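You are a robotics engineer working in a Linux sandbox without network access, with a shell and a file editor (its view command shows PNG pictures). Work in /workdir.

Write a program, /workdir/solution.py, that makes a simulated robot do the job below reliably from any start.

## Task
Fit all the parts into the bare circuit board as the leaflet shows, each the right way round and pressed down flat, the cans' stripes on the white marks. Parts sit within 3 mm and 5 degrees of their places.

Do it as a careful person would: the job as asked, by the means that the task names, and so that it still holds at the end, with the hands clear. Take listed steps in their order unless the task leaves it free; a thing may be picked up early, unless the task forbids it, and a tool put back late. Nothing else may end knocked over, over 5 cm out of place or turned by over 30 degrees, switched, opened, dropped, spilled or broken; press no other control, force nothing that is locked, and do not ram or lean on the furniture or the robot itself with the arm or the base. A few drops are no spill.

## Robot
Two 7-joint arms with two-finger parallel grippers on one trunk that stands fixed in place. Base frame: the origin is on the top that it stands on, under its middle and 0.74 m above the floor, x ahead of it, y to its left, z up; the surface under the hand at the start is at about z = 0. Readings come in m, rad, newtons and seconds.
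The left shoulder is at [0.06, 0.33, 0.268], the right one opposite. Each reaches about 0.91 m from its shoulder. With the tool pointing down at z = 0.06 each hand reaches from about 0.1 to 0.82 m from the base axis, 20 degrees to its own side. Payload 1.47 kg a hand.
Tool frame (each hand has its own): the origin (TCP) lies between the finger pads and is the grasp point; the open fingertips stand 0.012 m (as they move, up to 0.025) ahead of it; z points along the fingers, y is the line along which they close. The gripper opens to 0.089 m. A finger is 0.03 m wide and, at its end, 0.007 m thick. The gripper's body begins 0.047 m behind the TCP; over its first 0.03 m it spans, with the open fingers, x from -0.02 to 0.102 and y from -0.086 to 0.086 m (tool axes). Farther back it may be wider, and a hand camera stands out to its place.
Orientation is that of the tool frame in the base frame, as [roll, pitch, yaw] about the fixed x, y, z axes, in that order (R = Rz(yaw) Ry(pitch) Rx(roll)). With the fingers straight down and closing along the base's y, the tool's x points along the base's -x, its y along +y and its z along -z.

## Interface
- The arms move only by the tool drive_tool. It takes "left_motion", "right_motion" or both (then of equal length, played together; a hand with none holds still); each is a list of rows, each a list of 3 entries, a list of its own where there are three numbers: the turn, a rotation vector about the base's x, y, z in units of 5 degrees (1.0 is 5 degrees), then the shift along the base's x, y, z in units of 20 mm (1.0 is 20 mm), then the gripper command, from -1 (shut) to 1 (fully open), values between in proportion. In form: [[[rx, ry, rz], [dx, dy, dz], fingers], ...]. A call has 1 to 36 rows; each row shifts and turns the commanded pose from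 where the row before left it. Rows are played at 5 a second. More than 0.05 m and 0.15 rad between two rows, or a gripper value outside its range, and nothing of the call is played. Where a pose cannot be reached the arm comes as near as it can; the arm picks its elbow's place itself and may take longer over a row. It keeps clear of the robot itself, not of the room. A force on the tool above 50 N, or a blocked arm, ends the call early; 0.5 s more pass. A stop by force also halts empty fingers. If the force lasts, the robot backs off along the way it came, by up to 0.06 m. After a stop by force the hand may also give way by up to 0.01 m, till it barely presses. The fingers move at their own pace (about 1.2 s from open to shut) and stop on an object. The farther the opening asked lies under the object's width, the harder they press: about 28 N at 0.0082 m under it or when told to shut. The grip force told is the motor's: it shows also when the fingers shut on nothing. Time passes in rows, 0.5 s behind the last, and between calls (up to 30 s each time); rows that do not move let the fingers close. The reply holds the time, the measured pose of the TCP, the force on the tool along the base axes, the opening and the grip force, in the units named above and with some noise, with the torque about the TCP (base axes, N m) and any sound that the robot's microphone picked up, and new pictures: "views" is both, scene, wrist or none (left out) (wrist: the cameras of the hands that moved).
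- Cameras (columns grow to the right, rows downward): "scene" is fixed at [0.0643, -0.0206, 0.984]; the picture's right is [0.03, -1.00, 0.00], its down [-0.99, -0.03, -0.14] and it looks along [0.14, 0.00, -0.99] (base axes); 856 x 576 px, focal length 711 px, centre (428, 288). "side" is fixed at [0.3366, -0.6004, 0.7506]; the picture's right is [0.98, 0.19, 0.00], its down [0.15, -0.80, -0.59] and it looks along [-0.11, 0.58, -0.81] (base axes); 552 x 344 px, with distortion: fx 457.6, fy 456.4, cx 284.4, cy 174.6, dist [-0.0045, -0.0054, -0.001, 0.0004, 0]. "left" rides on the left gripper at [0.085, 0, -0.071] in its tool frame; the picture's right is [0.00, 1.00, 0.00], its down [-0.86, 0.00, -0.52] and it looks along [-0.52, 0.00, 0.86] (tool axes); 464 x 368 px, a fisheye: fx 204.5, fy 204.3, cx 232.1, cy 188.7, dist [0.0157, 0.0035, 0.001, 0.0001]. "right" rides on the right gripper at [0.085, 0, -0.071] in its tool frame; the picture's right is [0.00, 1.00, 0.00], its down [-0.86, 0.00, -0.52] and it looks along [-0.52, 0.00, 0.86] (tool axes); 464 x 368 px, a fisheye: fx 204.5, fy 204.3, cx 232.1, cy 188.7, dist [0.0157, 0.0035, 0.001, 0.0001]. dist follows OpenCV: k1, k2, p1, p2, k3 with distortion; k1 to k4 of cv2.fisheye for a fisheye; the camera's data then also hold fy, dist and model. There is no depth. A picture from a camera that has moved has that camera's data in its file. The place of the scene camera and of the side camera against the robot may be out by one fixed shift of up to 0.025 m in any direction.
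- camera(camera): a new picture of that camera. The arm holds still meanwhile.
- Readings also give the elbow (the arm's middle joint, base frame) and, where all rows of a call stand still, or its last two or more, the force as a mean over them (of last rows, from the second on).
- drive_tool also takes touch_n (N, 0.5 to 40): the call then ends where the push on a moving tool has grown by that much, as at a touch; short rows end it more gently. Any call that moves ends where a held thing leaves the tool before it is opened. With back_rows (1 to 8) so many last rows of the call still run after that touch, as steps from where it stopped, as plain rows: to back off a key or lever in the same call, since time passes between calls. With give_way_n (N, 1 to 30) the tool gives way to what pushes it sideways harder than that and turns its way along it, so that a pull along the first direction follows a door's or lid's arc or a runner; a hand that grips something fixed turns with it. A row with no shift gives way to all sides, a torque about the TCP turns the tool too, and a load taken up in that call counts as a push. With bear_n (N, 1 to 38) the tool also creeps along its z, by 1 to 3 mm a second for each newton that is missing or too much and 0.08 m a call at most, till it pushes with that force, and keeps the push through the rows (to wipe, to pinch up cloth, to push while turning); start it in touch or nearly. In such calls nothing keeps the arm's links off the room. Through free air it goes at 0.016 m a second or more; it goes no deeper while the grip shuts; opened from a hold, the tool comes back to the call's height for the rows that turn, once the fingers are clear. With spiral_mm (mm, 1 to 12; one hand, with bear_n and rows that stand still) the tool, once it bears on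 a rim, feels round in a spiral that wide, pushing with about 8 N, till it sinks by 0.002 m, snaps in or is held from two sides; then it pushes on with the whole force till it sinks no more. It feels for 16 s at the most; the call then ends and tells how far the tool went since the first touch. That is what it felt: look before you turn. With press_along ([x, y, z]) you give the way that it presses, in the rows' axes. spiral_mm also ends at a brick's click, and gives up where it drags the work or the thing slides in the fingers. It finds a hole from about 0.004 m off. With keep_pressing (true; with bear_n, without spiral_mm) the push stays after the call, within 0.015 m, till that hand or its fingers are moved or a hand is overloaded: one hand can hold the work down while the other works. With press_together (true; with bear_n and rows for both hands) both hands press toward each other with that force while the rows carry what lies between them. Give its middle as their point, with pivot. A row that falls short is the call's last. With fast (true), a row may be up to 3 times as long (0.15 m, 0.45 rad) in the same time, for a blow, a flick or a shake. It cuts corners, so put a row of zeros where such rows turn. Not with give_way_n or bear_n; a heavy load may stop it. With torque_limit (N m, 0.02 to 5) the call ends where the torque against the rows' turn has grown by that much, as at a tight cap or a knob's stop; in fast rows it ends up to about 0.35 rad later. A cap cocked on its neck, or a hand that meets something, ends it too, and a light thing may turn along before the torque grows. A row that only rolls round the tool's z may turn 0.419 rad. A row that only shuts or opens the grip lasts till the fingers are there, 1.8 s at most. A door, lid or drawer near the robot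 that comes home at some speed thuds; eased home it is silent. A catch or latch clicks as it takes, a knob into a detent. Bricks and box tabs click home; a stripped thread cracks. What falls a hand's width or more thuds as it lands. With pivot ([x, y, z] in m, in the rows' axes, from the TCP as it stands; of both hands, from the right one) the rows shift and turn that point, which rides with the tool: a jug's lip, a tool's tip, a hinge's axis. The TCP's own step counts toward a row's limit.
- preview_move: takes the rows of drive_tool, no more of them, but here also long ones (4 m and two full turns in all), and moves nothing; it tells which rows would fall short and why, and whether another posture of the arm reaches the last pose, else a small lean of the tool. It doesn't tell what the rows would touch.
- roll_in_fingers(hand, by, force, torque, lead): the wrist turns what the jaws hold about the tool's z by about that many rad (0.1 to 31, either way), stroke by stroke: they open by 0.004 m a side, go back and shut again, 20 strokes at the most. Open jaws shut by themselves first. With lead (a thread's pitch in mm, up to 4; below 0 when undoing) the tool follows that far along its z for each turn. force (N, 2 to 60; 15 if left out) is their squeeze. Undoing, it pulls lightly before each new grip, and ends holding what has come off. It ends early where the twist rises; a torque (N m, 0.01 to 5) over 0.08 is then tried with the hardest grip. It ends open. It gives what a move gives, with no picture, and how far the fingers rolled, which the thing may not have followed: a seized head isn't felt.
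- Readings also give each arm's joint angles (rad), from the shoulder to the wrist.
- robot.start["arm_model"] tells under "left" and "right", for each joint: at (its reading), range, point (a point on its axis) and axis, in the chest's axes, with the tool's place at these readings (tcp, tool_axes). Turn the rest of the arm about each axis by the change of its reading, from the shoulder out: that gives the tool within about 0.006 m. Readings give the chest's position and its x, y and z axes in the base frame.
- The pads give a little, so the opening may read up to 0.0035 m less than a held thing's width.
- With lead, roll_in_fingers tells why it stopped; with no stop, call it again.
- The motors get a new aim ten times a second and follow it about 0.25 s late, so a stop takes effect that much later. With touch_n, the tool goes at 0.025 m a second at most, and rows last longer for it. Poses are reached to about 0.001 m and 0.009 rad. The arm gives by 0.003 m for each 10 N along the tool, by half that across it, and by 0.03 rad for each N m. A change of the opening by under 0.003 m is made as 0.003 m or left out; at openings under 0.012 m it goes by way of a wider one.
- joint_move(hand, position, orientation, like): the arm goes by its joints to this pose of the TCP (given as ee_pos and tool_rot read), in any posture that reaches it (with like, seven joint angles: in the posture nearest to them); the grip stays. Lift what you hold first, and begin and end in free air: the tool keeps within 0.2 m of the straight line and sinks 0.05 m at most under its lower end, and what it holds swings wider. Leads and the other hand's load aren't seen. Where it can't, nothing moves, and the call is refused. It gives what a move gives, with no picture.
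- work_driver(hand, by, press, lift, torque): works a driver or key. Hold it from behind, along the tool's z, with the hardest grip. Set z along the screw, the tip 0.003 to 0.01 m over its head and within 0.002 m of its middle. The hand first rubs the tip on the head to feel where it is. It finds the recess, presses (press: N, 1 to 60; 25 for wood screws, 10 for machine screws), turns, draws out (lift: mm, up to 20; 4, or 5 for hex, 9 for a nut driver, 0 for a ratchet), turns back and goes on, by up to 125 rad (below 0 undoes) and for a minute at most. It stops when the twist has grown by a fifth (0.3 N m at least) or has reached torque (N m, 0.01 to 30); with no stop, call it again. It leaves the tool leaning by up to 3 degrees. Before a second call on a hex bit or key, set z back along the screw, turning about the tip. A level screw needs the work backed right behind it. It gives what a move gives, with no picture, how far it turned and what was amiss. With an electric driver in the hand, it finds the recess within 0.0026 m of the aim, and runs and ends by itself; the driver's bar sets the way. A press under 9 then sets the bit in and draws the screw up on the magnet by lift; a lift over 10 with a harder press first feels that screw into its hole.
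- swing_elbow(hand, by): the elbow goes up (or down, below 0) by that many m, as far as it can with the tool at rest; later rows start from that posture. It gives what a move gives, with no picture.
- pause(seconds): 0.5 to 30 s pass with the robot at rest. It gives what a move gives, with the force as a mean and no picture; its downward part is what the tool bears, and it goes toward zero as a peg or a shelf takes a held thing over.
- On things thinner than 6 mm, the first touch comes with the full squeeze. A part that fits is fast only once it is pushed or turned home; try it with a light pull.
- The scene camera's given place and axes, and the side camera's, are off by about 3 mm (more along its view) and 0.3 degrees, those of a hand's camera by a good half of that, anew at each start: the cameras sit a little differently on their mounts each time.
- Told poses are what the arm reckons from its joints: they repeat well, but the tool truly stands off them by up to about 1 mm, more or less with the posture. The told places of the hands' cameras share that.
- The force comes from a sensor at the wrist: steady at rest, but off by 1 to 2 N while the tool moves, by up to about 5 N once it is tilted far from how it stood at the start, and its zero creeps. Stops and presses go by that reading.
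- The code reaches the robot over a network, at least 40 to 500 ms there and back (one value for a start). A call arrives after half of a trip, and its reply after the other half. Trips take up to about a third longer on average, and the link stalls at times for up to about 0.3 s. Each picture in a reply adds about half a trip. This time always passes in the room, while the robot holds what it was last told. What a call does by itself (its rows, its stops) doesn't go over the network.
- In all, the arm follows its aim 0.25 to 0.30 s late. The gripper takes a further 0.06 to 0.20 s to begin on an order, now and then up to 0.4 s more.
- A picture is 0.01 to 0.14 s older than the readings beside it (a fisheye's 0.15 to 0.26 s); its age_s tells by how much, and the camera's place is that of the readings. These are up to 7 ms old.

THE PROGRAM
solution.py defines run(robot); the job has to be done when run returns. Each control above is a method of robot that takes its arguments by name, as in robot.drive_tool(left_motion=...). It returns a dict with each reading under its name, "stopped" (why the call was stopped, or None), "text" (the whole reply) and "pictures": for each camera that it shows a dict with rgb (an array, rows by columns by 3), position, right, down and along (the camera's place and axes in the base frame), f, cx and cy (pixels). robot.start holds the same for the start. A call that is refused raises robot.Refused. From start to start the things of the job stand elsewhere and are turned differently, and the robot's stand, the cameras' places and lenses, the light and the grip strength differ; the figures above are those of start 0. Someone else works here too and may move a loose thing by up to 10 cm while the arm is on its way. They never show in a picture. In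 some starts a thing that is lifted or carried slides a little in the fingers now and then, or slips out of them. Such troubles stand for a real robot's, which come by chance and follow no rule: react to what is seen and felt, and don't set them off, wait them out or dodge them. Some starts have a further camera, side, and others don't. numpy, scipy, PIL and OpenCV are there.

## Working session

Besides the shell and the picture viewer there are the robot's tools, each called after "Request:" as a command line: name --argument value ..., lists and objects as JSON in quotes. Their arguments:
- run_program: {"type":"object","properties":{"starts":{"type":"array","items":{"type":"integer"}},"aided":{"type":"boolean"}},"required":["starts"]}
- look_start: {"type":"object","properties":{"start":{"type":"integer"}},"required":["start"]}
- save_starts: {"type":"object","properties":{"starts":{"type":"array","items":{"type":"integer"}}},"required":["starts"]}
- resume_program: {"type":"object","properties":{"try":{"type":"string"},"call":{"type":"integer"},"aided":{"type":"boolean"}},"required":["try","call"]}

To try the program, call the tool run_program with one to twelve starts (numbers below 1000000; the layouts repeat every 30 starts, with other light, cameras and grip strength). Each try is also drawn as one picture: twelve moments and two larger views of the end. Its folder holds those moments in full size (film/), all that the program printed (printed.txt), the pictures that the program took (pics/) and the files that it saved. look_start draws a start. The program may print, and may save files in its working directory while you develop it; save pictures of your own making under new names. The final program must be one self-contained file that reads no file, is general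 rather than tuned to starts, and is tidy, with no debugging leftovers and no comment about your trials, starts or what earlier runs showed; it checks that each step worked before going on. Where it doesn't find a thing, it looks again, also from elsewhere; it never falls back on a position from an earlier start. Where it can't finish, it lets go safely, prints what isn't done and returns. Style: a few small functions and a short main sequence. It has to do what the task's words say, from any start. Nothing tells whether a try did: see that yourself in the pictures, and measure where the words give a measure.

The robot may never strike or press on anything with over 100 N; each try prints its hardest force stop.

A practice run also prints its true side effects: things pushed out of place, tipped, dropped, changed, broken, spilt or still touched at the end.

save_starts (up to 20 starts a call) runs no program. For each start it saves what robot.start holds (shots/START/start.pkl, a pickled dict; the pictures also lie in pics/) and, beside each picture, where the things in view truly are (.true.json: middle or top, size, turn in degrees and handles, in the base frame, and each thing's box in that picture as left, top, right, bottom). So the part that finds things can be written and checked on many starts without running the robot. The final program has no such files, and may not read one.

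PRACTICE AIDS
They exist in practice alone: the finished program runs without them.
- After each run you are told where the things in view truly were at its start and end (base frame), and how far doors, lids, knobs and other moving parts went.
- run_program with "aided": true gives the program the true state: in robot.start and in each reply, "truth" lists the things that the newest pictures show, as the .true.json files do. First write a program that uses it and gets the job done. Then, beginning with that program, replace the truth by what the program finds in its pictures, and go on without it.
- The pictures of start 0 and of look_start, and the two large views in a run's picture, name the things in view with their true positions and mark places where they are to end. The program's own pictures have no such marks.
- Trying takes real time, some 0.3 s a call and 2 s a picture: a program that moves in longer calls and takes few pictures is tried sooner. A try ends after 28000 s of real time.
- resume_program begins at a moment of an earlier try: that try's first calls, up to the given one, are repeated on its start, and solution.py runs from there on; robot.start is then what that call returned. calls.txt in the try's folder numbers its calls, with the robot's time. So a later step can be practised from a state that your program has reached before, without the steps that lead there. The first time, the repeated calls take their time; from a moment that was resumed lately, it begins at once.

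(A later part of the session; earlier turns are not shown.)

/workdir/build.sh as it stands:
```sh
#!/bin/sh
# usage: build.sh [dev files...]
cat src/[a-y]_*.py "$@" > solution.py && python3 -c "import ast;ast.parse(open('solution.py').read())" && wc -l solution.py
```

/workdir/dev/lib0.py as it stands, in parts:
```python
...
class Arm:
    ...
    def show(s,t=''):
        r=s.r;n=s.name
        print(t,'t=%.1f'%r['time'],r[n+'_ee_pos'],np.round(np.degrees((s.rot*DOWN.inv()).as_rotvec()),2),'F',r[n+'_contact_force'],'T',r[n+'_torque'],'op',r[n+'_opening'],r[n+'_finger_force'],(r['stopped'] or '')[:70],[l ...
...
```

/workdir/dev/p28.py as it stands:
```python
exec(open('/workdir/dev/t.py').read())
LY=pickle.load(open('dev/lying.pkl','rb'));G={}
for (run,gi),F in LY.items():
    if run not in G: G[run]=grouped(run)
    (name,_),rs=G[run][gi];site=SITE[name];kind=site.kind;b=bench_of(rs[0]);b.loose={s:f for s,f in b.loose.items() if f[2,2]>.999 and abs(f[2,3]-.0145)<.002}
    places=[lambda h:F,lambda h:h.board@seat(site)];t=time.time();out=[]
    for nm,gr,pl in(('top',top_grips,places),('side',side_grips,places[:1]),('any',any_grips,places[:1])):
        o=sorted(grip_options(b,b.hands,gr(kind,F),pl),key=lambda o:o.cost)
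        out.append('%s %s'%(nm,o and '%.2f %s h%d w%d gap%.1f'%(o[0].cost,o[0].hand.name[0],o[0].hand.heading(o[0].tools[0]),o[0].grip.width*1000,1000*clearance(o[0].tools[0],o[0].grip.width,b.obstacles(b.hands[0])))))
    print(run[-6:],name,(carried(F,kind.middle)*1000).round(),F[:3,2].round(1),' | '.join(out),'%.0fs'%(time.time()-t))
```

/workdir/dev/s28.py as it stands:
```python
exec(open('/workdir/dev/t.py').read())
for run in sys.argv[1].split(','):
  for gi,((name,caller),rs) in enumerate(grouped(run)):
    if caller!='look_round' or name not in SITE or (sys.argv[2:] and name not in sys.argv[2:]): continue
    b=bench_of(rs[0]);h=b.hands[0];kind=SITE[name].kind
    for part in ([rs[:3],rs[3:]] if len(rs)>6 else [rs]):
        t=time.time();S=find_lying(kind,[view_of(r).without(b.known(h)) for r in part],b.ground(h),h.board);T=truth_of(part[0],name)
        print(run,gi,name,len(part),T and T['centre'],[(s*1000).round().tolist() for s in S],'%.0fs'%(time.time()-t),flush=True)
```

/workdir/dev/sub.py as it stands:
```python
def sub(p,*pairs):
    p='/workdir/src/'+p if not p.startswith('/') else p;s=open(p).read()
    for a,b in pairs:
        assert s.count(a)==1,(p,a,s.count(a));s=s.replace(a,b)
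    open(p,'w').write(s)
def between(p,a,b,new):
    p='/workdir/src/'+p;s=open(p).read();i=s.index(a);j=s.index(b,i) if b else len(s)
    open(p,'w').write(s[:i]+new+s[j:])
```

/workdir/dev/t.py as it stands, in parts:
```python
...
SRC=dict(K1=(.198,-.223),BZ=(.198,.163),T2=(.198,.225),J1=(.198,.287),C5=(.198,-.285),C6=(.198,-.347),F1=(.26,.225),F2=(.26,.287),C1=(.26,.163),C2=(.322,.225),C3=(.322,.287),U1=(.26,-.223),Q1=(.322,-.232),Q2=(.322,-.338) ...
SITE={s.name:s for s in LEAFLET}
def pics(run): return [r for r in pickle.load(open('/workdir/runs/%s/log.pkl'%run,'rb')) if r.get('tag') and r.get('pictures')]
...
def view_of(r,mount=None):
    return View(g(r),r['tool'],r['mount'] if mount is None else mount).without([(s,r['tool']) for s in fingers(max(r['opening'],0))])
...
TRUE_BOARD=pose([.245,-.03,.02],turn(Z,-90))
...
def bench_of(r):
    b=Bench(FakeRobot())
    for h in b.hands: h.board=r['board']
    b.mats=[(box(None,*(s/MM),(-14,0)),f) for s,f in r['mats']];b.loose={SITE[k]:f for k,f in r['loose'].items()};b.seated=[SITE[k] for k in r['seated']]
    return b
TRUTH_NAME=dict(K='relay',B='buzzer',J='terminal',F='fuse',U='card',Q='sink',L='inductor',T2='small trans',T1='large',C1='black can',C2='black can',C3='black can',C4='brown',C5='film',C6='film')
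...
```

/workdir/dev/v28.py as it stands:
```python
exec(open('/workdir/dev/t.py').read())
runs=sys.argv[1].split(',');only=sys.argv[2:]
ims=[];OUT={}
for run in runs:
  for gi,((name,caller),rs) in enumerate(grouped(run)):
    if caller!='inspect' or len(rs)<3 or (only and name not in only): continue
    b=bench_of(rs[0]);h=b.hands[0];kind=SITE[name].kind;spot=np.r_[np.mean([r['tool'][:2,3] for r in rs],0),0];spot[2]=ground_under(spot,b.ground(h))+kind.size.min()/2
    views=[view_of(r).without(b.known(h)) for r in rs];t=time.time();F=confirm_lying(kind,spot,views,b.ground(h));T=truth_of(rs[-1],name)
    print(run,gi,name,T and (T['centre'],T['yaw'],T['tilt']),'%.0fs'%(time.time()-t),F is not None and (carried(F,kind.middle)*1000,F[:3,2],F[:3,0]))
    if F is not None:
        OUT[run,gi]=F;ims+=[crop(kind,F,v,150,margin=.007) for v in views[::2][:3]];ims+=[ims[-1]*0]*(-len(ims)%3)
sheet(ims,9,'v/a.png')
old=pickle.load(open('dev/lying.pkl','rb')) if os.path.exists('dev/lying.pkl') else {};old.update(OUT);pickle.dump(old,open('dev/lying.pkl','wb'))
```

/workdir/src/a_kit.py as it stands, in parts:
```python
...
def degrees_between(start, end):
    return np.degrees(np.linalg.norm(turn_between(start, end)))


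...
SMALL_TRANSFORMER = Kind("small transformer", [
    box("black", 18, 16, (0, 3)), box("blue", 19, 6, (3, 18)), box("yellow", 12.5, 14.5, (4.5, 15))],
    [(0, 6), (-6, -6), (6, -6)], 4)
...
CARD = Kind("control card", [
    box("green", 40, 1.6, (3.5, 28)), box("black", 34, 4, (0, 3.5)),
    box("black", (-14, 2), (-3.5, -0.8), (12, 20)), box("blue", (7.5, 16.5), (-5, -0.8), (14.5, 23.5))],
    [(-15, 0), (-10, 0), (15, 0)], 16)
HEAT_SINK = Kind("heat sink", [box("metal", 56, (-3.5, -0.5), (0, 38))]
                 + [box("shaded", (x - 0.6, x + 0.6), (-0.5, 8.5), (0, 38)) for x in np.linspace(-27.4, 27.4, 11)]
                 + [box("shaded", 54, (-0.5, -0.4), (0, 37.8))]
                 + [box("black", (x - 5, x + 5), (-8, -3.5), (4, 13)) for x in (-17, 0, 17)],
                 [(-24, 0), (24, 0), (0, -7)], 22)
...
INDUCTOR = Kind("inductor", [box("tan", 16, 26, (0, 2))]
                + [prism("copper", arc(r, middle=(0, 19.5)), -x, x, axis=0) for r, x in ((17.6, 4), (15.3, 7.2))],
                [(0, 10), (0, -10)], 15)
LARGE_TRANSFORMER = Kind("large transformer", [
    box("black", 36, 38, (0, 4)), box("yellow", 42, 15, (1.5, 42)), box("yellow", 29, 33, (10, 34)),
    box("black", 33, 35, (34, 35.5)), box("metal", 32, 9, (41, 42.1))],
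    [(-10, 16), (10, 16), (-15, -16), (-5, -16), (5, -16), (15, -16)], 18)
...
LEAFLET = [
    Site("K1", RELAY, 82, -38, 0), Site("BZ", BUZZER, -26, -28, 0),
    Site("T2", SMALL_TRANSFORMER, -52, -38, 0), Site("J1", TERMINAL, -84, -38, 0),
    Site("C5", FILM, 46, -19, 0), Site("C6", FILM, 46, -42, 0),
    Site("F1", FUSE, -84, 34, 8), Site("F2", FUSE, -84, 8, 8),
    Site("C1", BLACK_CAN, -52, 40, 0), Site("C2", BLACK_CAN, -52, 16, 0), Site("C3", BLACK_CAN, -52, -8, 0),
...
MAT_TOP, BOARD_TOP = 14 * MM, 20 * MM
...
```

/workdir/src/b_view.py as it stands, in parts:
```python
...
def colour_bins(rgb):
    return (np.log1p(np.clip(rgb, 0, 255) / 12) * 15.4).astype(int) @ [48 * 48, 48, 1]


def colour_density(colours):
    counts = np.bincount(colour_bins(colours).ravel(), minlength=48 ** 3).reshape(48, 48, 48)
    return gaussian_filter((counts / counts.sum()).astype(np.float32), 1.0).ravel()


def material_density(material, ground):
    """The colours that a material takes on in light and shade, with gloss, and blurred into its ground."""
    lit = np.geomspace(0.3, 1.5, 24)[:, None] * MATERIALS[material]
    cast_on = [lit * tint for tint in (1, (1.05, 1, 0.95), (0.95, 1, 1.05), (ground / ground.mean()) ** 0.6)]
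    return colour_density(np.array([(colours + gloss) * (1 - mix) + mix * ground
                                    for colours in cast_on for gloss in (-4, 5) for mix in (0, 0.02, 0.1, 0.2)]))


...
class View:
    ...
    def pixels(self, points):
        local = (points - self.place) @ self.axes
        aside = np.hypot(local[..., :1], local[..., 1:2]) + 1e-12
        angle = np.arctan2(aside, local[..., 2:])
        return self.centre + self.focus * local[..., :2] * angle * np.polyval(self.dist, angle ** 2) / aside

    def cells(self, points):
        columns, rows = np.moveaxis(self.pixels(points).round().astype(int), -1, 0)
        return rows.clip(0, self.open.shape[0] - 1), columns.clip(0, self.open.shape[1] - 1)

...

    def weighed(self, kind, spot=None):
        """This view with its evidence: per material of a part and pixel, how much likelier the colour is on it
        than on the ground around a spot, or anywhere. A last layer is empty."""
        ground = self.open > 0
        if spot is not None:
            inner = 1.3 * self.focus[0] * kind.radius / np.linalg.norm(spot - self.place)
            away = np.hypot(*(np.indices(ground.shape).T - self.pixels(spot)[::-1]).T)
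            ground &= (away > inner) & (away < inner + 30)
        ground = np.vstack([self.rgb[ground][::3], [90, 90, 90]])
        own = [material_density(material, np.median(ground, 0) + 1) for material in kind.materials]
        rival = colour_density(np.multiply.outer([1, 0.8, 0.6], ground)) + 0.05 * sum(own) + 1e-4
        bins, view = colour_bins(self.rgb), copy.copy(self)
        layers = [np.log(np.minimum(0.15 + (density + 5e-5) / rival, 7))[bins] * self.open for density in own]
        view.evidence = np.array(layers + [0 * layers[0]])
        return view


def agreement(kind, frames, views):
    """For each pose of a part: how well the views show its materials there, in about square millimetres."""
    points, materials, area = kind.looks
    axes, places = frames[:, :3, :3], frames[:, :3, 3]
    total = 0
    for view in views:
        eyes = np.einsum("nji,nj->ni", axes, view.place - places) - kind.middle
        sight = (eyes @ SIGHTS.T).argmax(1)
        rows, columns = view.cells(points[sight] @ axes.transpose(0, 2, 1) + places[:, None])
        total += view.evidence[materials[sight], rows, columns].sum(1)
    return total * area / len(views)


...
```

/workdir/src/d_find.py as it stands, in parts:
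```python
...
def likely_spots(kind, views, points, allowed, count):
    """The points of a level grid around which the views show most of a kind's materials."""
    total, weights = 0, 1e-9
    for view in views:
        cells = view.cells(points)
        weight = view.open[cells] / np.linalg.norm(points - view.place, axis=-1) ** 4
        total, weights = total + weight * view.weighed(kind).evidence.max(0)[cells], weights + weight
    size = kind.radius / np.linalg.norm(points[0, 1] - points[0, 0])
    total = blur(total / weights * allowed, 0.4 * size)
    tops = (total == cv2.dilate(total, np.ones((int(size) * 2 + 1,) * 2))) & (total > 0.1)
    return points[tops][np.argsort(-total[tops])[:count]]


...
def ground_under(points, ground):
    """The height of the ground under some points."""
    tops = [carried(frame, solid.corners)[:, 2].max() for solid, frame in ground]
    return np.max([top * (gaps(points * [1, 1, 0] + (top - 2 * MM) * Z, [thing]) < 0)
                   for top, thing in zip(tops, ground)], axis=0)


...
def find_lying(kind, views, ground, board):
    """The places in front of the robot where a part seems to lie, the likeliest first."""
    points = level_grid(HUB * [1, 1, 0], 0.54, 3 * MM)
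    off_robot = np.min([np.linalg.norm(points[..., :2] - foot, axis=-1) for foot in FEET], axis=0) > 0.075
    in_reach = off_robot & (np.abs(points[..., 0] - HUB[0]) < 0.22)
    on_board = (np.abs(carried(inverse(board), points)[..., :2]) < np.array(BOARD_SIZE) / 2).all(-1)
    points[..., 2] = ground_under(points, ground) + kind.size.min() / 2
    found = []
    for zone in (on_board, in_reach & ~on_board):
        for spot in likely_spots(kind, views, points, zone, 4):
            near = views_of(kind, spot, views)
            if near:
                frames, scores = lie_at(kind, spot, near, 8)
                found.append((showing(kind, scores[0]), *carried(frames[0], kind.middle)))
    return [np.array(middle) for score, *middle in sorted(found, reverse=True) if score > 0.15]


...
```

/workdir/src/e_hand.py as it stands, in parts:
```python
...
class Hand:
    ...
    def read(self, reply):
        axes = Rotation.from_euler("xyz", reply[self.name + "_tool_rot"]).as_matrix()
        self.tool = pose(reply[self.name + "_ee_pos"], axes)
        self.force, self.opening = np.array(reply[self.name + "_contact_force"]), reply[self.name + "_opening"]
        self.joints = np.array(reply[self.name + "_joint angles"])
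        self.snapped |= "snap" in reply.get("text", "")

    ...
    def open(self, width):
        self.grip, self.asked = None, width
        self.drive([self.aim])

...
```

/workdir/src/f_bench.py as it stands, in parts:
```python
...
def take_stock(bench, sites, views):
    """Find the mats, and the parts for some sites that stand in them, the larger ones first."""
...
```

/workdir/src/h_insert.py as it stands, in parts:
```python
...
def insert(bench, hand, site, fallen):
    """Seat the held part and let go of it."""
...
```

View /workdir/v/a.png

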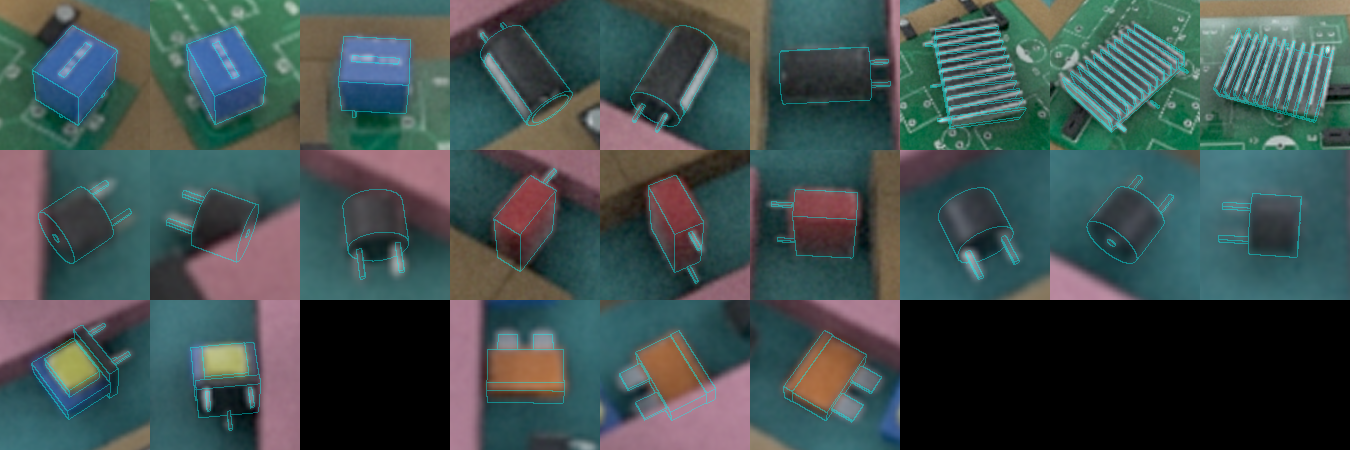

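```bash
cd /workdir && cat > /tmp/ed.py <<'EOF'
import sys;sys.path.insert(0,'/workdir/dev')
from sub import *
between('b_view.py','    def weighed(self','def agreement','''    def against(self, kind, ground):
        """This view with its evidence: per material of a part and pixel, how much likelier the colour is on it
        than on the ground that some pixels show. A last layer is empty."""
        ground = np.vstack([self.rgb[ground][self.open[ground] > 0][::3], [90, 90, 90]])
        own = [material_density(material, np.median(ground, 0) + 1) for material in kind.materials]
        rival = colour_density(np.multiply.outer([1, 0.8, 0.6], ground)) + 0.05 * sum(own) + 1e-4
        bins, view = colour_bins(self.rgb), copy.copy(self)
        layers = [np.log(np.minimum(0.15 + (density + 5e-5) / rival, 7))[bins] * self.open for density in own]
        view.evidence = np.array(layers + [0 * layers[0]])
        return view

    def weighed(self, kind, spot):
        """This view with its evidence for a part at a spot, against the ground around it."""
        inner = 1.3 * self.focus[0] * kind.radius / np.linalg.norm(spot - self.place)
        away = np.hypot(*(np.indices(self.open.shape).T - self.pixels(spot)[::-1]).T)
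        return self.against(kind, (away > inner) & (away < inner + 30))


''')
sub('d_find.py',
('''        total, weights = total + weight * view.weighed(kind).evidence.max(0)[cells], weights + weight
''','''        evidence = view.against(kind, view.cells(points[allowed])).evidence.max(0)[cells]
        total, weights = total + weight * evidence, weights + weight
'''),
('''"""The points of a level grid around which the views show most of a kind's materials."""''','''"""The allowed points of a grid around which the views show most of a kind's materials."""'''),
('''    points[..., 2] = ground_under(points, ground) + kind.size.min() / 2
    found = []
    for zone in (on_board, in_reach & ~on_board):
        for spot in likely_spots(kind, views, points, zone, 4):
''','''    height = ground_under(points, ground)
    surface = np.digitize(height, [MAT_TOP / 2, (MAT_TOP + BOARD_TOP) / 2]) + on_board  # bench, mat, holder or board
    points[..., 2], found = height + kind.size.min() / 2, []
    for number in np.unique(surface):
        for spot in likely_spots(kind, views, points, in_reach & (surface == number), 3):
'''))
EOF
python3 /tmp/ed.py; grep -n "weighed(kind)" src/*.py; cat > dev/stock.py <<'EOF'
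exec(open('/workdir/dev/t.py').read())
for run in sys.argv[1:]:
    L=[r for r in pics(run) if r['tag'] in((None,'look_round'),('survey','look_round'))]
    b=bench_of(L[-1]);b.mats=[];take_stock(b,LEAFLET,[view_of(r) for r in L])
    err={s.name:min(np.linalg.norm(f[:2,3]-np.array(SRC[k])) for k in SRC if SITE[k].kind is s.kind)*1000 for s,f in b.loose.items()}
    print(run,len(L),len(err),'worst %.1f'%max(err.values()),max(err,key=err.get),'turn %.0f'%max(degrees_between(f,TRUE_BOARD) for f in b.loose.values()),flush=True)
EOF
(python3 dev/stock.py 028_start4 028_start5 028_start6 028_start8 027_start1 026_start3 020_start2 020_start7 > /tmp/s.txt 2>&1 &) ; python3 dev/s28.py 028_start4,028_start5,028_start6,028_start8,027_start1; cat /tmp/s.txt
```

```text
028_start4 5 K1 3 [0.205, -0.116, 0.031] [[205.0, -116.0, 34.0]] 2s
028_start4 8 T2 3 [0.281, 0.209, 0.022] [[277.0, 210.0, 21.0]] 4s
028_start4 10 C5 3 [0.205, -0.255, 0.027] [[204.0, -259.0, 26.0]] 2s
028_start4 12 C1 3 [0.266, 0.113, 0.008] [[266.0, 110.0, 7.0], [267.0, 104.0, 19.0]] 5s
028_start4 15 Q1 3 [0.241, 0.022, 0.03] [[245.0, 22.0, 29.0], [467.0, 184.0, -1.0]] 2s
028_start4 18 L1 3 [0.233, -0.233, 0.031] [[232.0, -234.0, 28.0]] 3s
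028_start5 5 BZ 3 [0.286, 0.12, 0.006] [[284.0, 123.0, 6.0]] 6s
028_start5 8 J1 2 [0.198, 0.287, 0.02] [[197.0, 287.0, 22.0], [241.0, 65.0, 29.0], [234.0, 72.0, 36.0], [239.0, 45.0, 18.0]] 3s
028_start5 10 J1 3 [0.198, 0.287, 0.02] [] 2s
028_start5 10 J1 15 [0.198, 0.287, 0.02] [[198.0, 288.0, 19.0]] 6s
028_start5 12 F1 3 [0.313, 0.203, 0.016] [[317.0, 205.0, 14.0]] 1s
028_start5 14 U1 3 [0.229, -0.167, 0.012] [[226.0, -170.0, 6.0], [285.0, -108.0, 19.0]] 2s
028_start5 16 C4 3 [0.399, -0.125, 0.013] [[400.0, -130.0, 10.0]] 5s
028_start5 16 C4 18 [0.399, -0.125, 0.013] [[402.0, -127.0, 9.0]] 6s
028_start5 18 T1 3 None [[367.0, 15.0, 23.0]] 3s
028_start6 5 K1 3 [0.198, -0.228, 0.024] [[197.0, -232.0, 21.0]] 1s
028_start6 7 J1 3 [0.205, 0.267, 0.022] [[208.0, 265.0, 22.0]] 3s
028_start6 7 J1 17 [0.205, 0.267, 0.022] [[207.0, 266.0, 22.0]] 7s
028_start6 9 C6 3 [0.197, -0.171, 0.013] [[196.0, -168.0, 13.0]] 1s
028_start6 12 C2 3 [0.285, 0.115, 0.012] [[284.0, 117.0, 10.0], [406.0, 184.0, 4.0]] 5s
028_start6 15 U1 3 [0.205, -0.195, 0.016] [[205.0, -199.0, 15.0], [203.0, -199.0, 10.0], [285.0, -105.0, 19.0], [287.0, -7.0, 19.0]] 2s
028_start6 17 L1 3 [0.234, -0.09, 0.028] [[234.0, -88.0, 26.0], [486.0, 68.0, 4.0]] 3s
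028_start8 5 BZ 3 [0.216, 0.111, 0.006] [[217.0, 113.0, 6.0]] 6s
028_start8 8 T2 3 [0.273, 0.12, 0.008] [[270.0, 119.0, 8.0]] 2s
028_start8 11 F2 3 [0.245, 0.119, 0.002] [[242.0, 120.0, -0.0]] 1s
028_start8 14 Q2 3 [0.309, -0.218, 0.042] [[310.0, -222.0, 29.0], [475.0, 141.0, 14.0], [439.0, -227.0, 10.0], [450.0, 35.0, 10.0]] 2s
028_start8 17 C4 3 [0.256, -0.171, 0.02] [[256.0, -160.0, 29.0], [428.0, -188.0, 12.0], [404.0, -180.0, 12.0]] 5s
028_start8 19 T1 3 None [[198.0, 4.0, 39.0], [199.0, 2.0, 37.0]] 4s
027_start1 5 K1 3 [0.198, -0.223, 0.019] [[199.0, -222.0, 22.0]] 3s
027_start1 7 K1 3 [0.207, -0.111, 0.032] [[207.0, -110.0, 33.0]] 3s
027_start1 9 K1 3 [0.206, -0.111, 0.032] [[207.0, -110.0, 35.0]] 2s
027_start1 9 K1 39 [0.206, -0.111, 0.032] [[206.0, -111.0, 33.0]] 6s
027_start1 12 K1 3 [0.244, 0.002, 0.031] [[245.0, 6.0, 28.0]] 2s
027_start1 17 C1 3 [0.273, 0.169, 0.022] [[273.0, 166.0, 20.0], [432.0, -22.0, 6.0]] 5s
027_start1 19 C1 3 [0.273, 0.169, 0.022] [] 3s
027_start1 19 C1 18 [0.273, 0.169, 0.022] [[273.0, 166.0, 19.0]] 8s
027_start1 21 C1 3 [0.273, 0.169, 0.022] [] 3s
027_start1 21 C1 60 [0.273, 0.169, 0.022] [[272.0, 168.0, 20.0]] 12s
028_start4 8 17 worst 1.8 Q1 turn 0
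028_start5 8 17 worst 2.9 Q1 turn 0
028_start6 8 17 worst 3.1 Q1 turn 0
028_start8 8 17 worst 2.4 Q1 turn 0
027_start1 8 17 worst 2.6 Q1 turn 0
026_start3 8 17 worst 1.6 C4 turn 0
020_start2 8 17 worst 1.6 Q1 turn 0
020_start7 8 17 worst 2.1 Q2 turn 0
```

```bash
cd /workdir && for r in 020_start1 020_start2 028_start4 028_start5 028_start6 028_start8; do grep -A4 -E '===== (Q1|Q2|U1|T1|L1|T2|C4)' runs/$r/trace.txt | grep -E '=====|closed' | awk '{printf "%s %s %s | ", $(NF>9?3:3), $4, $5} END {print ""}'; done; python3 - <<'EOF'
exec(open('/workdir/dev/t.py').read())
for k in (HEAT_SINK,CARD,INDUCTOR,SMALL_TRANSFORMER,LARGE_TRANSFORMER): print(k.name,[(u.round(2).tolist(),round(h*1000,1)) for u,h in k.rests])
for run,n in(('028_start5','U1'),('028_start6','U1'),('028_start4','Q1'),('028_start4','L1')):
    r=pics(run)[-1];print([t for r in pics(run)[::-1] for t in r['truth'] or [] if TRUTH_NAME[n[0]] in t['name'] and t['tilt']>5][:1])
EOF
```

```text
===== T2 call | closed 19.0 18.7 | ===== U1 call | closed 40.0 40.0 | ===== Q1 call | closed 56.0 56.0 | ===== Q2 call | closed 12.0 12.1 | ===== C4 call | closed 25.0 24.8 | ===== L1 call | closed 14.4 14.4 | ===== T1 call | closed 42.0 41.9 | 
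===== T2 call | closed 19.0 18.8 | ===== U1 call | closed 40.0 40.0 | ===== Q1 call | closed 56.0 56.0 | ===== Q2 call | closed 12.0 12.0 | ===== C4 call | closed 25.0 24.9 | ===== L1 call | closed 14.4 14.3 | ===== T1 call | closed 42.0 42.0 | 
===== T2 call | closed 19.0 18.9 | ===== Q1 call | closed 56.0 55.9 | ===== L1 call | closed 14.4 14.5 | 
===== U1 call | closed 40.0 40.0 | ===== C4 call | closed 25.0 24.8 | ===== T1 call | closed 42.0 42.0 | 
===== U1 call | closed 40.0 40.0 | ===== L1 call | closed 14.4 14.7 | 
===== T2 call | closed 19.0 18.7 | ===== Q2 call | closed 56.0 56.2 | ===== C4 call | closed 25.0 25.0 | ===== T1 call | closed 42.0 42.1 | 
heat sink [([0.0, 0.0, 1.0], np.float64(19.0)), ([0.0, 0.98, -0.18], np.float64(7.1)), ([0.0, -1.0, 0.0], np.float64(8.2)), ([0.0, 0.0, -1.0], np.float64(19.0)), ([0.0, 0.0, 1.0], np.float64(25.0)), ([1.0, -0.0, -0.0], np.float64(28.0)), ([-1.0, 0.0, 0.0], np.float64(28.0))]
control card [([0.0, 0.0, 1.0], np.float64(14.0)), ([0.07, 1.0, 0.0], np.float64(3.0)), ([-0.0, -1.0, -0.05], np.float64(3.0))]
inductor [([0.0, 0.0, 1.0], np.float64(18.6)), ([1.0, 0.0, -0.02], np.float64(7.6)), ([-1.0, -0.0, -0.02], np.float64(7.6)), ([0.0, 0.99, 0.13], np.float64(17.3)), ([0.0, -0.99, 0.13], np.float64(17.3)), ([-0.0, 0.92, -0.38], np.float64(17.8)), ([0.0, -0.92, -0.38], np.float64(17.8)), ([0.0, 0.61, -0.79], np.float64(18.2)), ([-0.0, -0.61, -0.79], np.float64(18.2)), ([0.0, 0.13, -0.99], np.float64(18.4)), ([0.0, -0.0, 1.0], np.float64(24.6))]
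small transformer [([0.0, 0.0, 1.0], np.float64(9.0)), ([-0.0, 1.0, -0.06], np.float64(7.6)), ([-0.0, -1.0, -0.06], np.float64(7.6)), ([0.0, 0.0, -1.0], np.float64(9.0)), ([0.0, 0.58, -0.82], np.float64(9.1)), ([0.0, -0.58, -0.82], np.float64(9.1)), ([1.0, -0.0, -0.0], np.float64(9.5)), ([-1.0, 0.0, 0.0], np.float64(9.5)), ([0.7, 0.68, -0.2], np.float64(10.6)), ([0.7, -0.68, -0.2], np.float64(10.6)), ([-0.7, 0.68, -0.2], np.float64(10.6)), ([-0.7, -0.68, -0.2], np.float64(10.6)), ([0.53, -0.26, 0.81], np.float64(14.1)), ([-0.53, -0.26, 0.81], np.float64(14.1)), ([0.0, 0.0, 1.0], np.float64(15.0))]
large transformer [([0.0, 0.0, 1.0], np.float64(21.1)), ([0.0, 1.0, -0.05], np.float64(18.2)), ([0.0, -1.0, -0.05], np.float64(18.2)), ([1.0, -0.0, -0.0], np.float64(21.0)), ([-1.0, 0.0, 0.0], np.float64(21.0)), ([-0.0, -0.0, -1.0], np.float64(21.0)), ([0.0, 0.54, -0.84], np.float64(21.7)), ([0.0, -0.54, -0.84], np.float64(21.7)), ([0.0, 0.0, 1.0], np.float64(27.1)), ([0.67, -0.08, 0.74], np.float64(29.1)), ([-0.67, -0.08, 0.74], np.float64(29.1))]
[{'name': 'green control card', 'centre': [0.229, -0.167, 0.012], 'size': [0.04, 0.007, 0.034], 'yaw': -75.0, 'tilt': 90, 'foot_top_z': [-0.002, 0.027]}]
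[{'name': 'green control card', 'centre': [0.205, -0.195, 0.016], 'size': [0.04, 0.007, 0.034], 'yaw': -5.0, 'tilt': 76, 'foot_top_z': [0.007, 0.025]}]
[{'name': 'heat sink', 'centre': [0.241, 0.022, 0.03], 'size': [0.056, 0.016, 0.044], 'yaw': 74.0, 'tilt': 90, 'foot_top_z': [0.02, 0.04]}]
[{'name': 'copper ring inductor', 'centre': [0.233, -0.233, 0.031], 'size': [0.016, 0.036, 0.044], 'yaw': -90.0, 'tilt': 83, 'foot_top_z': [0.011, 0.052]}]
```

```bash
cd /workdir && ./build.sh dev/z0.py
cat > dev/tr.sh <<'EOF'
#!/bin/sh
# brief trace
grep -v -e ' press ' -e '  caught' -e '  free' -e PREVIEW -e 'cal ' -e 'forced drop' "$@" | cut -c1-420 | sed "s/array//g; s/  */ /g; s/'_drop_travel', //g; s/'persist', //g; s/'_run', //g"
EOF
chmod +x dev/tr.sh
```

```text
1522 solution.py
```

Request:
run_program --starts '[7,9,11,14]' --aided true

```text
start 7: the program ran to its end; ended at 1332 s after 788 calls; force stops 0; side effects: none; picture: runs/031_start7/film.png
truly, at the start (base frame, m): round buzzer middle [0.198, 0.163, 0.016], turned -90.0 degrees; blue relay middle [0.198, -0.223, 0.019], turned -90.0 degrees; green terminal connector middle [0.198, 0.287, 0.02], turned -90.0 degrees; small transformer middle [0.198, 0.225, 0.02], turned -90.0 degrees; red film capacitor middle [0.198, -0.285, 0.021], turned -90.0 degrees; red film capacitor middle [0.198, -0.347, 0.021], turned -90.0 degrees; orange blade fuse middle [0.26, 0.287, 0.017], turned -90.0 degrees; orange blade fuse middle [0.26, 0.225, 0.017], turned -90.0 degrees; black can capacitor middle [0.322, 0.287, 0.024], turned -90.0 degrees; black can capacitor middle [0.322, 0.225, 0.024], turned -90.0 degrees; black can capacitor middle [0.26, 0.163, 0.024], turned -90.0 degrees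; green control card middle [0.259, -0.223, 0.025], turned -90.0 degrees; heat sink middle [0.323, -0.232, 0.03], turned -90.0 degrees; heat sink middle [0.323, -0.338, 0.03], turned -90.0 degrees; copper ring inductor middle [0.26, -0.291, 0.03], turned -90.0 degrees; brown can capacitor middle [0.26, -0.347, 0.031], turned -90.0 degrees
truly, at the end (base frame, m): round buzzer middle [0.217, -0.004, 0.022], turned -90.0 degrees; blue relay middle [0.207, -0.112, 0.025], turned -90.0 degrees; green terminal connector middle [0.207, 0.054, 0.026], turned -90.0 degrees; small transformer middle [0.207, 0.022, 0.027], turned -90.0 degrees; red film capacitor middle [0.226, -0.076, 0.027], turned -90.0 degrees; red film capacitor middle [0.203, -0.076, 0.027], turned -90.0 degrees; orange blade fuse middle [0.253, 0.054, 0.031], turned -90.0 degrees; orange blade fuse middle [0.279, 0.054, 0.031], turned -90.0 degrees; black can capacitor middle [0.237, 0.022, 0.031], turned -90.0 degrees; black can capacitor middle [0.261, 0.022, 0.031], turned -90.0 degrees; black can capacitor middle [0.285, 0.022, 0.031], turned -90.0 degrees; green control card middle [0.202, -0.034, 0.031], turned -90.0 degrees; heat sink middle [0.29, -0.026, 0.036], turned -90.0 degrees; heat sink middle [0.289, -0.094, 0.036], turned -90.0 degrees; copper ring inductor middle [0.249, -0.114, 0.036], turned -90.0 degrees; brown can capacitor middle [0.255, -0.076, 0.037], turned -90.0 degrees
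terminal J1: the fingers have no room with the part as it sits in them
terminal J1: the fingers have no room with the part as it sits in them
terminal J1: no pins were felt under the part
All parts are fitted.
J1:6swing F1:1top cpu 78

start 9: the program ran to its end; ended at 1839 s after 1286 calls; force stops 0; side effects: none; picture: runs/031_start9/film.png
truly, at the start (base frame, m): round buzzer middle [0.198, 0.163, 0.016], turned -90.0 degrees; blue relay middle [0.198, -0.223, 0.019], turned -90.0 degrees; green terminal connector middle [0.198, 0.287, 0.02], turned -90.0 degrees; small transformer middle [0.198, 0.225, 0.02], turned -90.0 degrees; red film capacitor middle [0.198, -0.285, 0.021], turned -90.0 degrees; red film capacitor middle [0.198, -0.347, 0.021], turned -90.0 degrees; orange blade fuse middle [0.26, 0.287, 0.017], turned -90.0 degrees; orange blade fuse middle [0.26, 0.225, 0.017], turned -90.0 degrees; black can capacitor middle [0.322, 0.287, 0.024], turned -90.0 degrees; black can capacitor middle [0.322, 0.225, 0.024], turned -90.0 degrees; black can capacitor middle [0.26, 0.163, 0.024], turned -90.0 degrees; green control card middle [0.259, -0.223, 0.025], turned -90.0 degrees; heat sink middle [0.323, -0.232, 0.03], turned -90.0 degrees; heat sink middle [0.323, -0.338, 0.03], turned -90.0 degrees; copper ring inductor middle [0.26, -0.291, 0.03], turned -90.0 degrees; brown can capacitor middle [0.26, -0.347, 0.031], turned -90.0 degrees
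truly, at the end (base frame, m): round buzzer middle [0.217, -0.004, 0.022], turned -90.0 degrees; blue relay middle [0.207, -0.112, 0.025], turned -90.0 degrees; green terminal connector middle [0.207, 0.054, 0.026], turned -90.0 degrees; small transformer middle [0.207, 0.022, 0.026], turned -90.0 degrees; red film capacitor middle [0.226, -0.076, 0.027], turned -90.0 degrees; red film capacitor middle [0.203, -0.076, 0.027], turned -90.0 degrees; orange blade fuse middle [0.253, 0.054, 0.031], turned -90.0 degrees; orange blade fuse middle [0.279, 0.054, 0.031], turned -90.0 degrees; black can capacitor middle [0.238, 0.022, 0.03], turned -90.0 degrees; black can capacitor middle [0.261, 0.022, 0.03], turned -90.0 degrees; black can capacitor middle [0.285, 0.022, 0.031], turned -90.0 degrees; green control card middle [0.202, -0.034, 0.032], turned -90.0 degrees; heat sink middle [0.289, -0.026, 0.037], turned -90.0 degrees; heat sink middle [0.289, -0.094, 0.036], turned -90.0 degrees; copper ring inductor middle [0.249, -0.114, 0.036], turned -90.0 degrees; brown can capacitor middle [0.255, -0.077, 0.038], turned -90.0 degrees
terminal J1: the fingers have no room with the part as it sits in them
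terminal J1: no pins were felt under the part
black can C3: the part did not go home
black can C3: the part has to be laid in the open first
All parts are fitted.
J1:7swing C6:2top F2:3top C2:2top C3:2top,swing,swing,swing Q2:3 cpu 169

start 11: the program ran to its end; ended at 2277 s after 1418 calls; force stops 0; side effects: none; picture: runs/031_start11/film.png
truly, at the start (base frame, m): round buzzer middle [0.198, 0.163, 0.016], turned -90.0 degrees; blue relay middle [0.198, -0.223, 0.019], turned -90.0 degrees; green terminal connector middle [0.198, 0.287, 0.02], turned -90.0 degrees; small transformer middle [0.198, 0.225, 0.02], turned -90.0 degrees; red film capacitor middle [0.198, -0.285, 0.021], turned -90.0 degrees; red film capacitor middle [0.198, -0.347, 0.021], turned -90.0 degrees; orange blade fuse middle [0.26, 0.287, 0.017], turned -90.0 degrees; orange blade fuse middle [0.26, 0.225, 0.017], turned -90.0 degrees; black can capacitor middle [0.322, 0.287, 0.024], turned -90.0 degrees; black can capacitor middle [0.322, 0.225, 0.024], turned -90.0 degrees; black can capacitor middle [0.26, 0.163, 0.024], turned -90.0 degrees; green control card middle [0.259, -0.223, 0.025], turned -90.0 degrees; heat sink middle [0.323, -0.232, 0.03], turned -90.0 degrees; heat sink middle [0.323, -0.338, 0.03], turned -90.0 degrees; copper ring inductor middle [0.26, -0.291, 0.03], turned -90.0 degrees; brown can capacitor middle [0.26, -0.347, 0.031], turned -90.0 degrees
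truly, at the end (base frame, m): round buzzer middle [0.217, -0.004, 0.022], turned 90.0 degrees; blue relay middle [0.207, -0.112, 0.025], turned -90.0 degrees; green terminal connector middle [0.207, 0.054, 0.027], turned -90.0 degrees; small transformer middle [0.207, 0.022, 0.026], turned -90.0 degrees; red film capacitor middle [0.226, -0.076, 0.027], turned -90.0 degrees; red film capacitor middle [0.203, -0.076, 0.027], turned -90.0 degrees; orange blade fuse middle [0.253, 0.054, 0.031], turned -90.0 degrees; orange blade fuse middle [0.279, 0.054, 0.031], turned -90.0 degrees; black can capacitor middle [0.237, 0.022, 0.03], turned -90.0 degrees; black can capacitor middle [0.261, 0.022, 0.03], turned -90.0 degrees; black can capacitor middle [0.285, 0.022, 0.03], turned -90.0 degrees; green control card middle [0.202, -0.034, 0.031], turned -90.0 degrees; heat sink middle [0.289, -0.094, 0.036], turned -90.0 degrees; heat sink middle [0.29, -0.026, 0.037], turned -90.0 degrees; copper ring inductor middle [0.249, -0.114, 0.036], turned -90.0 degrees; brown can capacitor middle [0.255, -0.077, 0.037], turned -90.0 degrees
buzzer BZ: the part did not go home
buzzer BZ: the part did not go home
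terminal J1: the fingers have no room with the part as it sits in them
terminal J1: the fingers have no room with the part as it sits in them
terminal J1: the fingers have no room with the part as it sits in them
terminal J1: the fingers have no room with the part as it sits in them
terminal J1: the fingers have no room with the part as it sits in them
terminal J1: no pins were felt under the part
heat sink Q1: the part slipped out of the fingers
heat sink Q1: the part has to be laid in the open first
heat sink Q1: the part slipped out of the fingers
All parts are fitted.
BZ:6top,top J1:10swing F2:4top C1:2top Q1:1swing,swing cpu 670

start 14: the program ran to its end; ended at 1908 s after 1329 calls; force stops 2, the hardest at 50 N; side effects: none; picture: runs/031_start14/film.png
truly, at the start (base frame, m): round buzzer middle [0.198, 0.163, 0.016], turned -90.0 degrees; blue relay middle [0.198, -0.223, 0.019], turned -90.0 degrees; green terminal connector middle [0.198, 0.287, 0.02], turned -90.0 degrees; small transformer middle [0.198, 0.225, 0.02], turned -90.0 degrees; red film capacitor middle [0.198, -0.285, 0.021], turned -90.0 degrees; red film capacitor middle [0.198, -0.347, 0.021], turned -90.0 degrees; orange blade fuse middle [0.26, 0.287, 0.017], turned -90.0 degrees; orange blade fuse middle [0.26, 0.225, 0.017], turned -90.0 degrees; black can capacitor middle [0.322, 0.287, 0.024], turned -90.0 degrees; black can capacitor middle [0.322, 0.225, 0.024], turned -90.0 degrees; black can capacitor middle [0.26, 0.163, 0.024], turned -90.0 degrees; green control card middle [0.259, -0.223, 0.025], turned -90.0 degrees; heat sink middle [0.323, -0.232, 0.03], turned -90.0 degrees; heat sink middle [0.323, -0.338, 0.03], turned -90.0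 degrees; copper ring inductor middle [0.26, -0.291, 0.03], turned -90.0 degrees; brown can capacitor middle [0.26, -0.347, 0.031], turned -90.0 degrees
truly, at the end (base frame, m): round buzzer middle [0.217, -0.004, 0.022], turned -90.0 degrees; blue relay middle [0.207, -0.112, 0.025], turned -90.0 degrees; green terminal connector middle [0.22, 0.18, 0.02], turned 0.0 degrees; small transformer middle [0.207, 0.022, 0.027], turned -90.0 degrees; red film capacitor middle [0.226, -0.076, 0.027], turned -90.0 degrees; red film capacitor middle [0.203, -0.076, 0.027], turned -90.0 degrees; orange blade fuse middle [0.253, 0.054, 0.031], turned -90.0 degrees; orange blade fuse middle [0.279, 0.054, 0.031], turned -90.0 degrees; black can capacitor middle [0.237, 0.022, 0.03], turned -90.0 degrees; black can capacitor middle [0.261, 0.022, 0.03], turned -90.0 degrees; black can capacitor middle [0.285, 0.022, 0.03], turned -90.0 degrees; green control card middle [0.202, -0.034, 0.031], turned -90.0 degrees; heat sink middle [0.289, -0.094, 0.036], turned -90.0 degrees; heat sink middle [0.29, -0.026, 0.037], turned -90.0 degrees; copper ring inductor middle [0.249, -0.114, 0.036], turned -90.0 degrees; brown can capacitor middle [0.26, -0.347, 0.031], turned -90.0 degrees
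terminal J1: the fingers have no room with the part as it sits in them
terminal J1: the fingers have no room with the part as it sits in them
terminal J1: the fingers have no room with the part as it sits in them
terminal J1: the fingers have no room with the part as it sits in them
terminal J1: the fingers have no room with the part as it sits in them
terminal J1: the fingers have no room with the part as it sits in them
terminal J1: the fingers have no room with the part as it sits in them
terminal J1: the fingers have no room with the part as it sits in them
terminal J1: the fingers have no room with the part as it sits in them
terminal J1: no pins were felt under the part
heat sink Q1: the right hand did not get where it was sent
brown can C4: the left hand did not get where it was sent
brown can C4: it found no way there; nothing moved
brown can C4: it found no way there; nothing moved
brown can C4: it found no way there; nothing moved
brown can C4: it found no way there; nothing moved
brown can C4: the right hand did not get where it was sent
brown can C4: it found no way there; nothing moved
brown can C4: it found no way there; nothing moved
brown can C4: it found no way there; nothing moved
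brown can C4: it found no way there; nothing moved
Not fitted: terminal J1, brown can C4
J1:19 C6:1top F2:5 Q1:2top C4:0swing cpu 233
```

```bash
cd /workdir
sed -n '/===== terminal/,/===== film capacitor C5/p' runs/031_start7/trace.txt | cut -c1-300 | sed "s/array//g; s/  */ /g" | head -60
```

```text
[ 275] ===== terminal J1 call 165
[ 275] choose right [(1.24, 'r', 257, 16, '*'), (1.34, 'r', 167, 12), (1.49, 'r', -13, 12)] 1.24
[ 282] confirm [198.4 286.8 14.3][0. 0. 0.] -> [198.6 286.5 14.4][-0. 0. -0.]
[ 292] closed 16.0 16.0 [-0.8 0. 0.8] [-0.1 -0.1 0.4]
[ 306] press 6 [ -7.8 233.2 -6.3][ 0.2 -0. -0.1] 12.0/-0 9.5/-0 7.5/0 5.3/-0 3.0/0 0.6/0 -0.2/3 -0.3/6
[ 309] caught
[ 313] TROUBLE the fingers have no room with the part as it sits in them [] ['persist', 'fit', 'insert']
[ 313] choose right [(1.24, 'r', 257, 16, '*'), (1.34, 'r', 167, 12), (1.49, 'r', -13, 12)] 1.24
[ 319] confirm [198.6 286.5 14.4][-0. 0. -0.] -> [199.2 287. 14.4][-0. 0. -0.]
[ 329] closed 16.0 16.0 [-0.3 0. 0.8] [0.1 0. 0.8]
[ 344] press 6 [ -7.7 233.5 -6. ][ 0.1 -0. 0. ] 12.1/-0 9.5/-0 7.6/-0 4.5/-0 2.5/-0 0.5/-1 0.0/2 0.0/6 0.0/8
[ 347] caught
[ 352] TROUBLE the fingers have no room with the part as it sits in them [] ['persist', 'fit', 'insert']
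[ 365] choose right [(1.25, 'r', 257, 16, '*'), (1.35, 'r', 167, 12), (1.5, 'r', -13, 12)] 1.25
[ 380] confirm [199.2 287. 14.4][-0. 0. -0.] -> [198.8 287.2 14.4][-0. 0. -0.]
[ 390] closed 16.0 16.0 [-0.1 0. 1. ] [-0.1 -0.1 0.2]
[ 404] press 6 [ -8. 233.6 -5.8][-0.2 -0.1 -0.1] 12.0/-0 10.2/-0 7.1/-1 5.1/-0 3.3/0 0.4/-0 0.2/3 0.2/7
[ 407] free
[ 415] press 6 [ -8.1 233.6 -5.8][-0. -0.1 -0.2] 5.6/-0 2.1/-0 0.0/-1 0.2/3 0.2/5 0.2/8
[ 418] free
[ 427] press 6 [ -8.2 233.7 -5.9][ 0.1 -0.2 -0.2] 5.5/-1 3.2/-0 1.4/-0 0.0/3 0.0/6 0.1/8
[ 429] free
[ 430] TROUBLE no pins were felt under the part [] ['persist', 'fit', 'insert', 'put_back', 'catches']
[ 430] PREVIEW right hand would fall short: row 8, 9 (row 8: the arm is stretched; short by 0.002 m and 0.559 rad; another posture of the arm reaches the last pose)
[ 430] PREVIEW right hand would fall short: row 3, 4, 5 (row 3: the arm would meet the other arm; short by 0.137 m and 0.0 rad; no clear posture reaches the last pose from here; it does with the tool turned by [0.122, 0.0, 0.227] rad about the base axes)
[ 430] PREVIEW right hand would fall short: row 3, 4, 5 (row 3: the arm would meet the other arm; short by 0.127 m and 0.0 rad; another posture of the arm reaches the last pose)
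[ 430] choose right [(1.35, 'r', 72, 16), (1.35, 'r', 256, 16), (1.39, 'r', 254, 16)] 1.39
[ 447] laid [219.7 1.1 130.7]
[ 469] spots [[221.0, 174.0, 20.0], [225.0, 63.0, 21.0]]
[ 469] PREVIEW right hand would fall short: row 7, 8, 9 (row 7: joint 1 at its end (1 is at the shoulder); short by 0.057 m and 0.0 rad; another posture of the arm reaches the last pose)
[ 483] TROUBLE the right hand did not get where it was sent [('[ 16.8 -54.8 39.7][0.1 0.4 0.1]', ([220.7, 174.3, 90. ]), 12, ([ 3.1, -1. , -1.6, 2.1, -1. , 1.3, -2.3]), ['right hand out of reach, approached as far as the arm can: row 5 (row 5: joint 1 at its end (1 is at the shoulder);
[ 488] swung right [ 1. 0.2 0.3 1.8 -0.1 1.2 -2.9]
[ 520] lying 6 (([220.8, 173.4, 19.6]), 'z', ([ -1.4, -100. , -1. ]), 'x', ([100. , -1.4, 0. ])) [('green termin', -1.0, 90, [221.0, 177.0, 20.0])]
[ 520] choose right [(0.31, 'r', 164, 16, '*'), (0.42, 'l', 310, 16), (0.45, 'r', 164, 16)] 0.31
[ 565] closed 16.0 16.0 [0. 0. 0.] [-0.3 -0.3 0.4]
[ 601] held [0. 0.5 0.3][ 0.1 -0.1 0.2] [('green termin', -180.0, 44, [280.0, 24.0, 165.0])]
[ 618] closed 12.0 11.9 [0.2 0. 0.5] [ 0.6 -1.1 0.5]
[ 653] press 6 [ 0.5 -0.3 2.8][-0. -0.2 -0.1] 10.9/0 8.8/0 7.1/1 5.3/4 3.9/5 2.8/7
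[ 656] caught
[ 658] press 21 SNAP [-0.3 -0. 0.1][-0.2 0.1 0.2] 2.0/8 0.1/9
[ 658] press 41 SNAP [-0.3 -0. 0.1][-0.2 0.1 0.2] 
[ 663] ===== film capacitor C5 call 369
```

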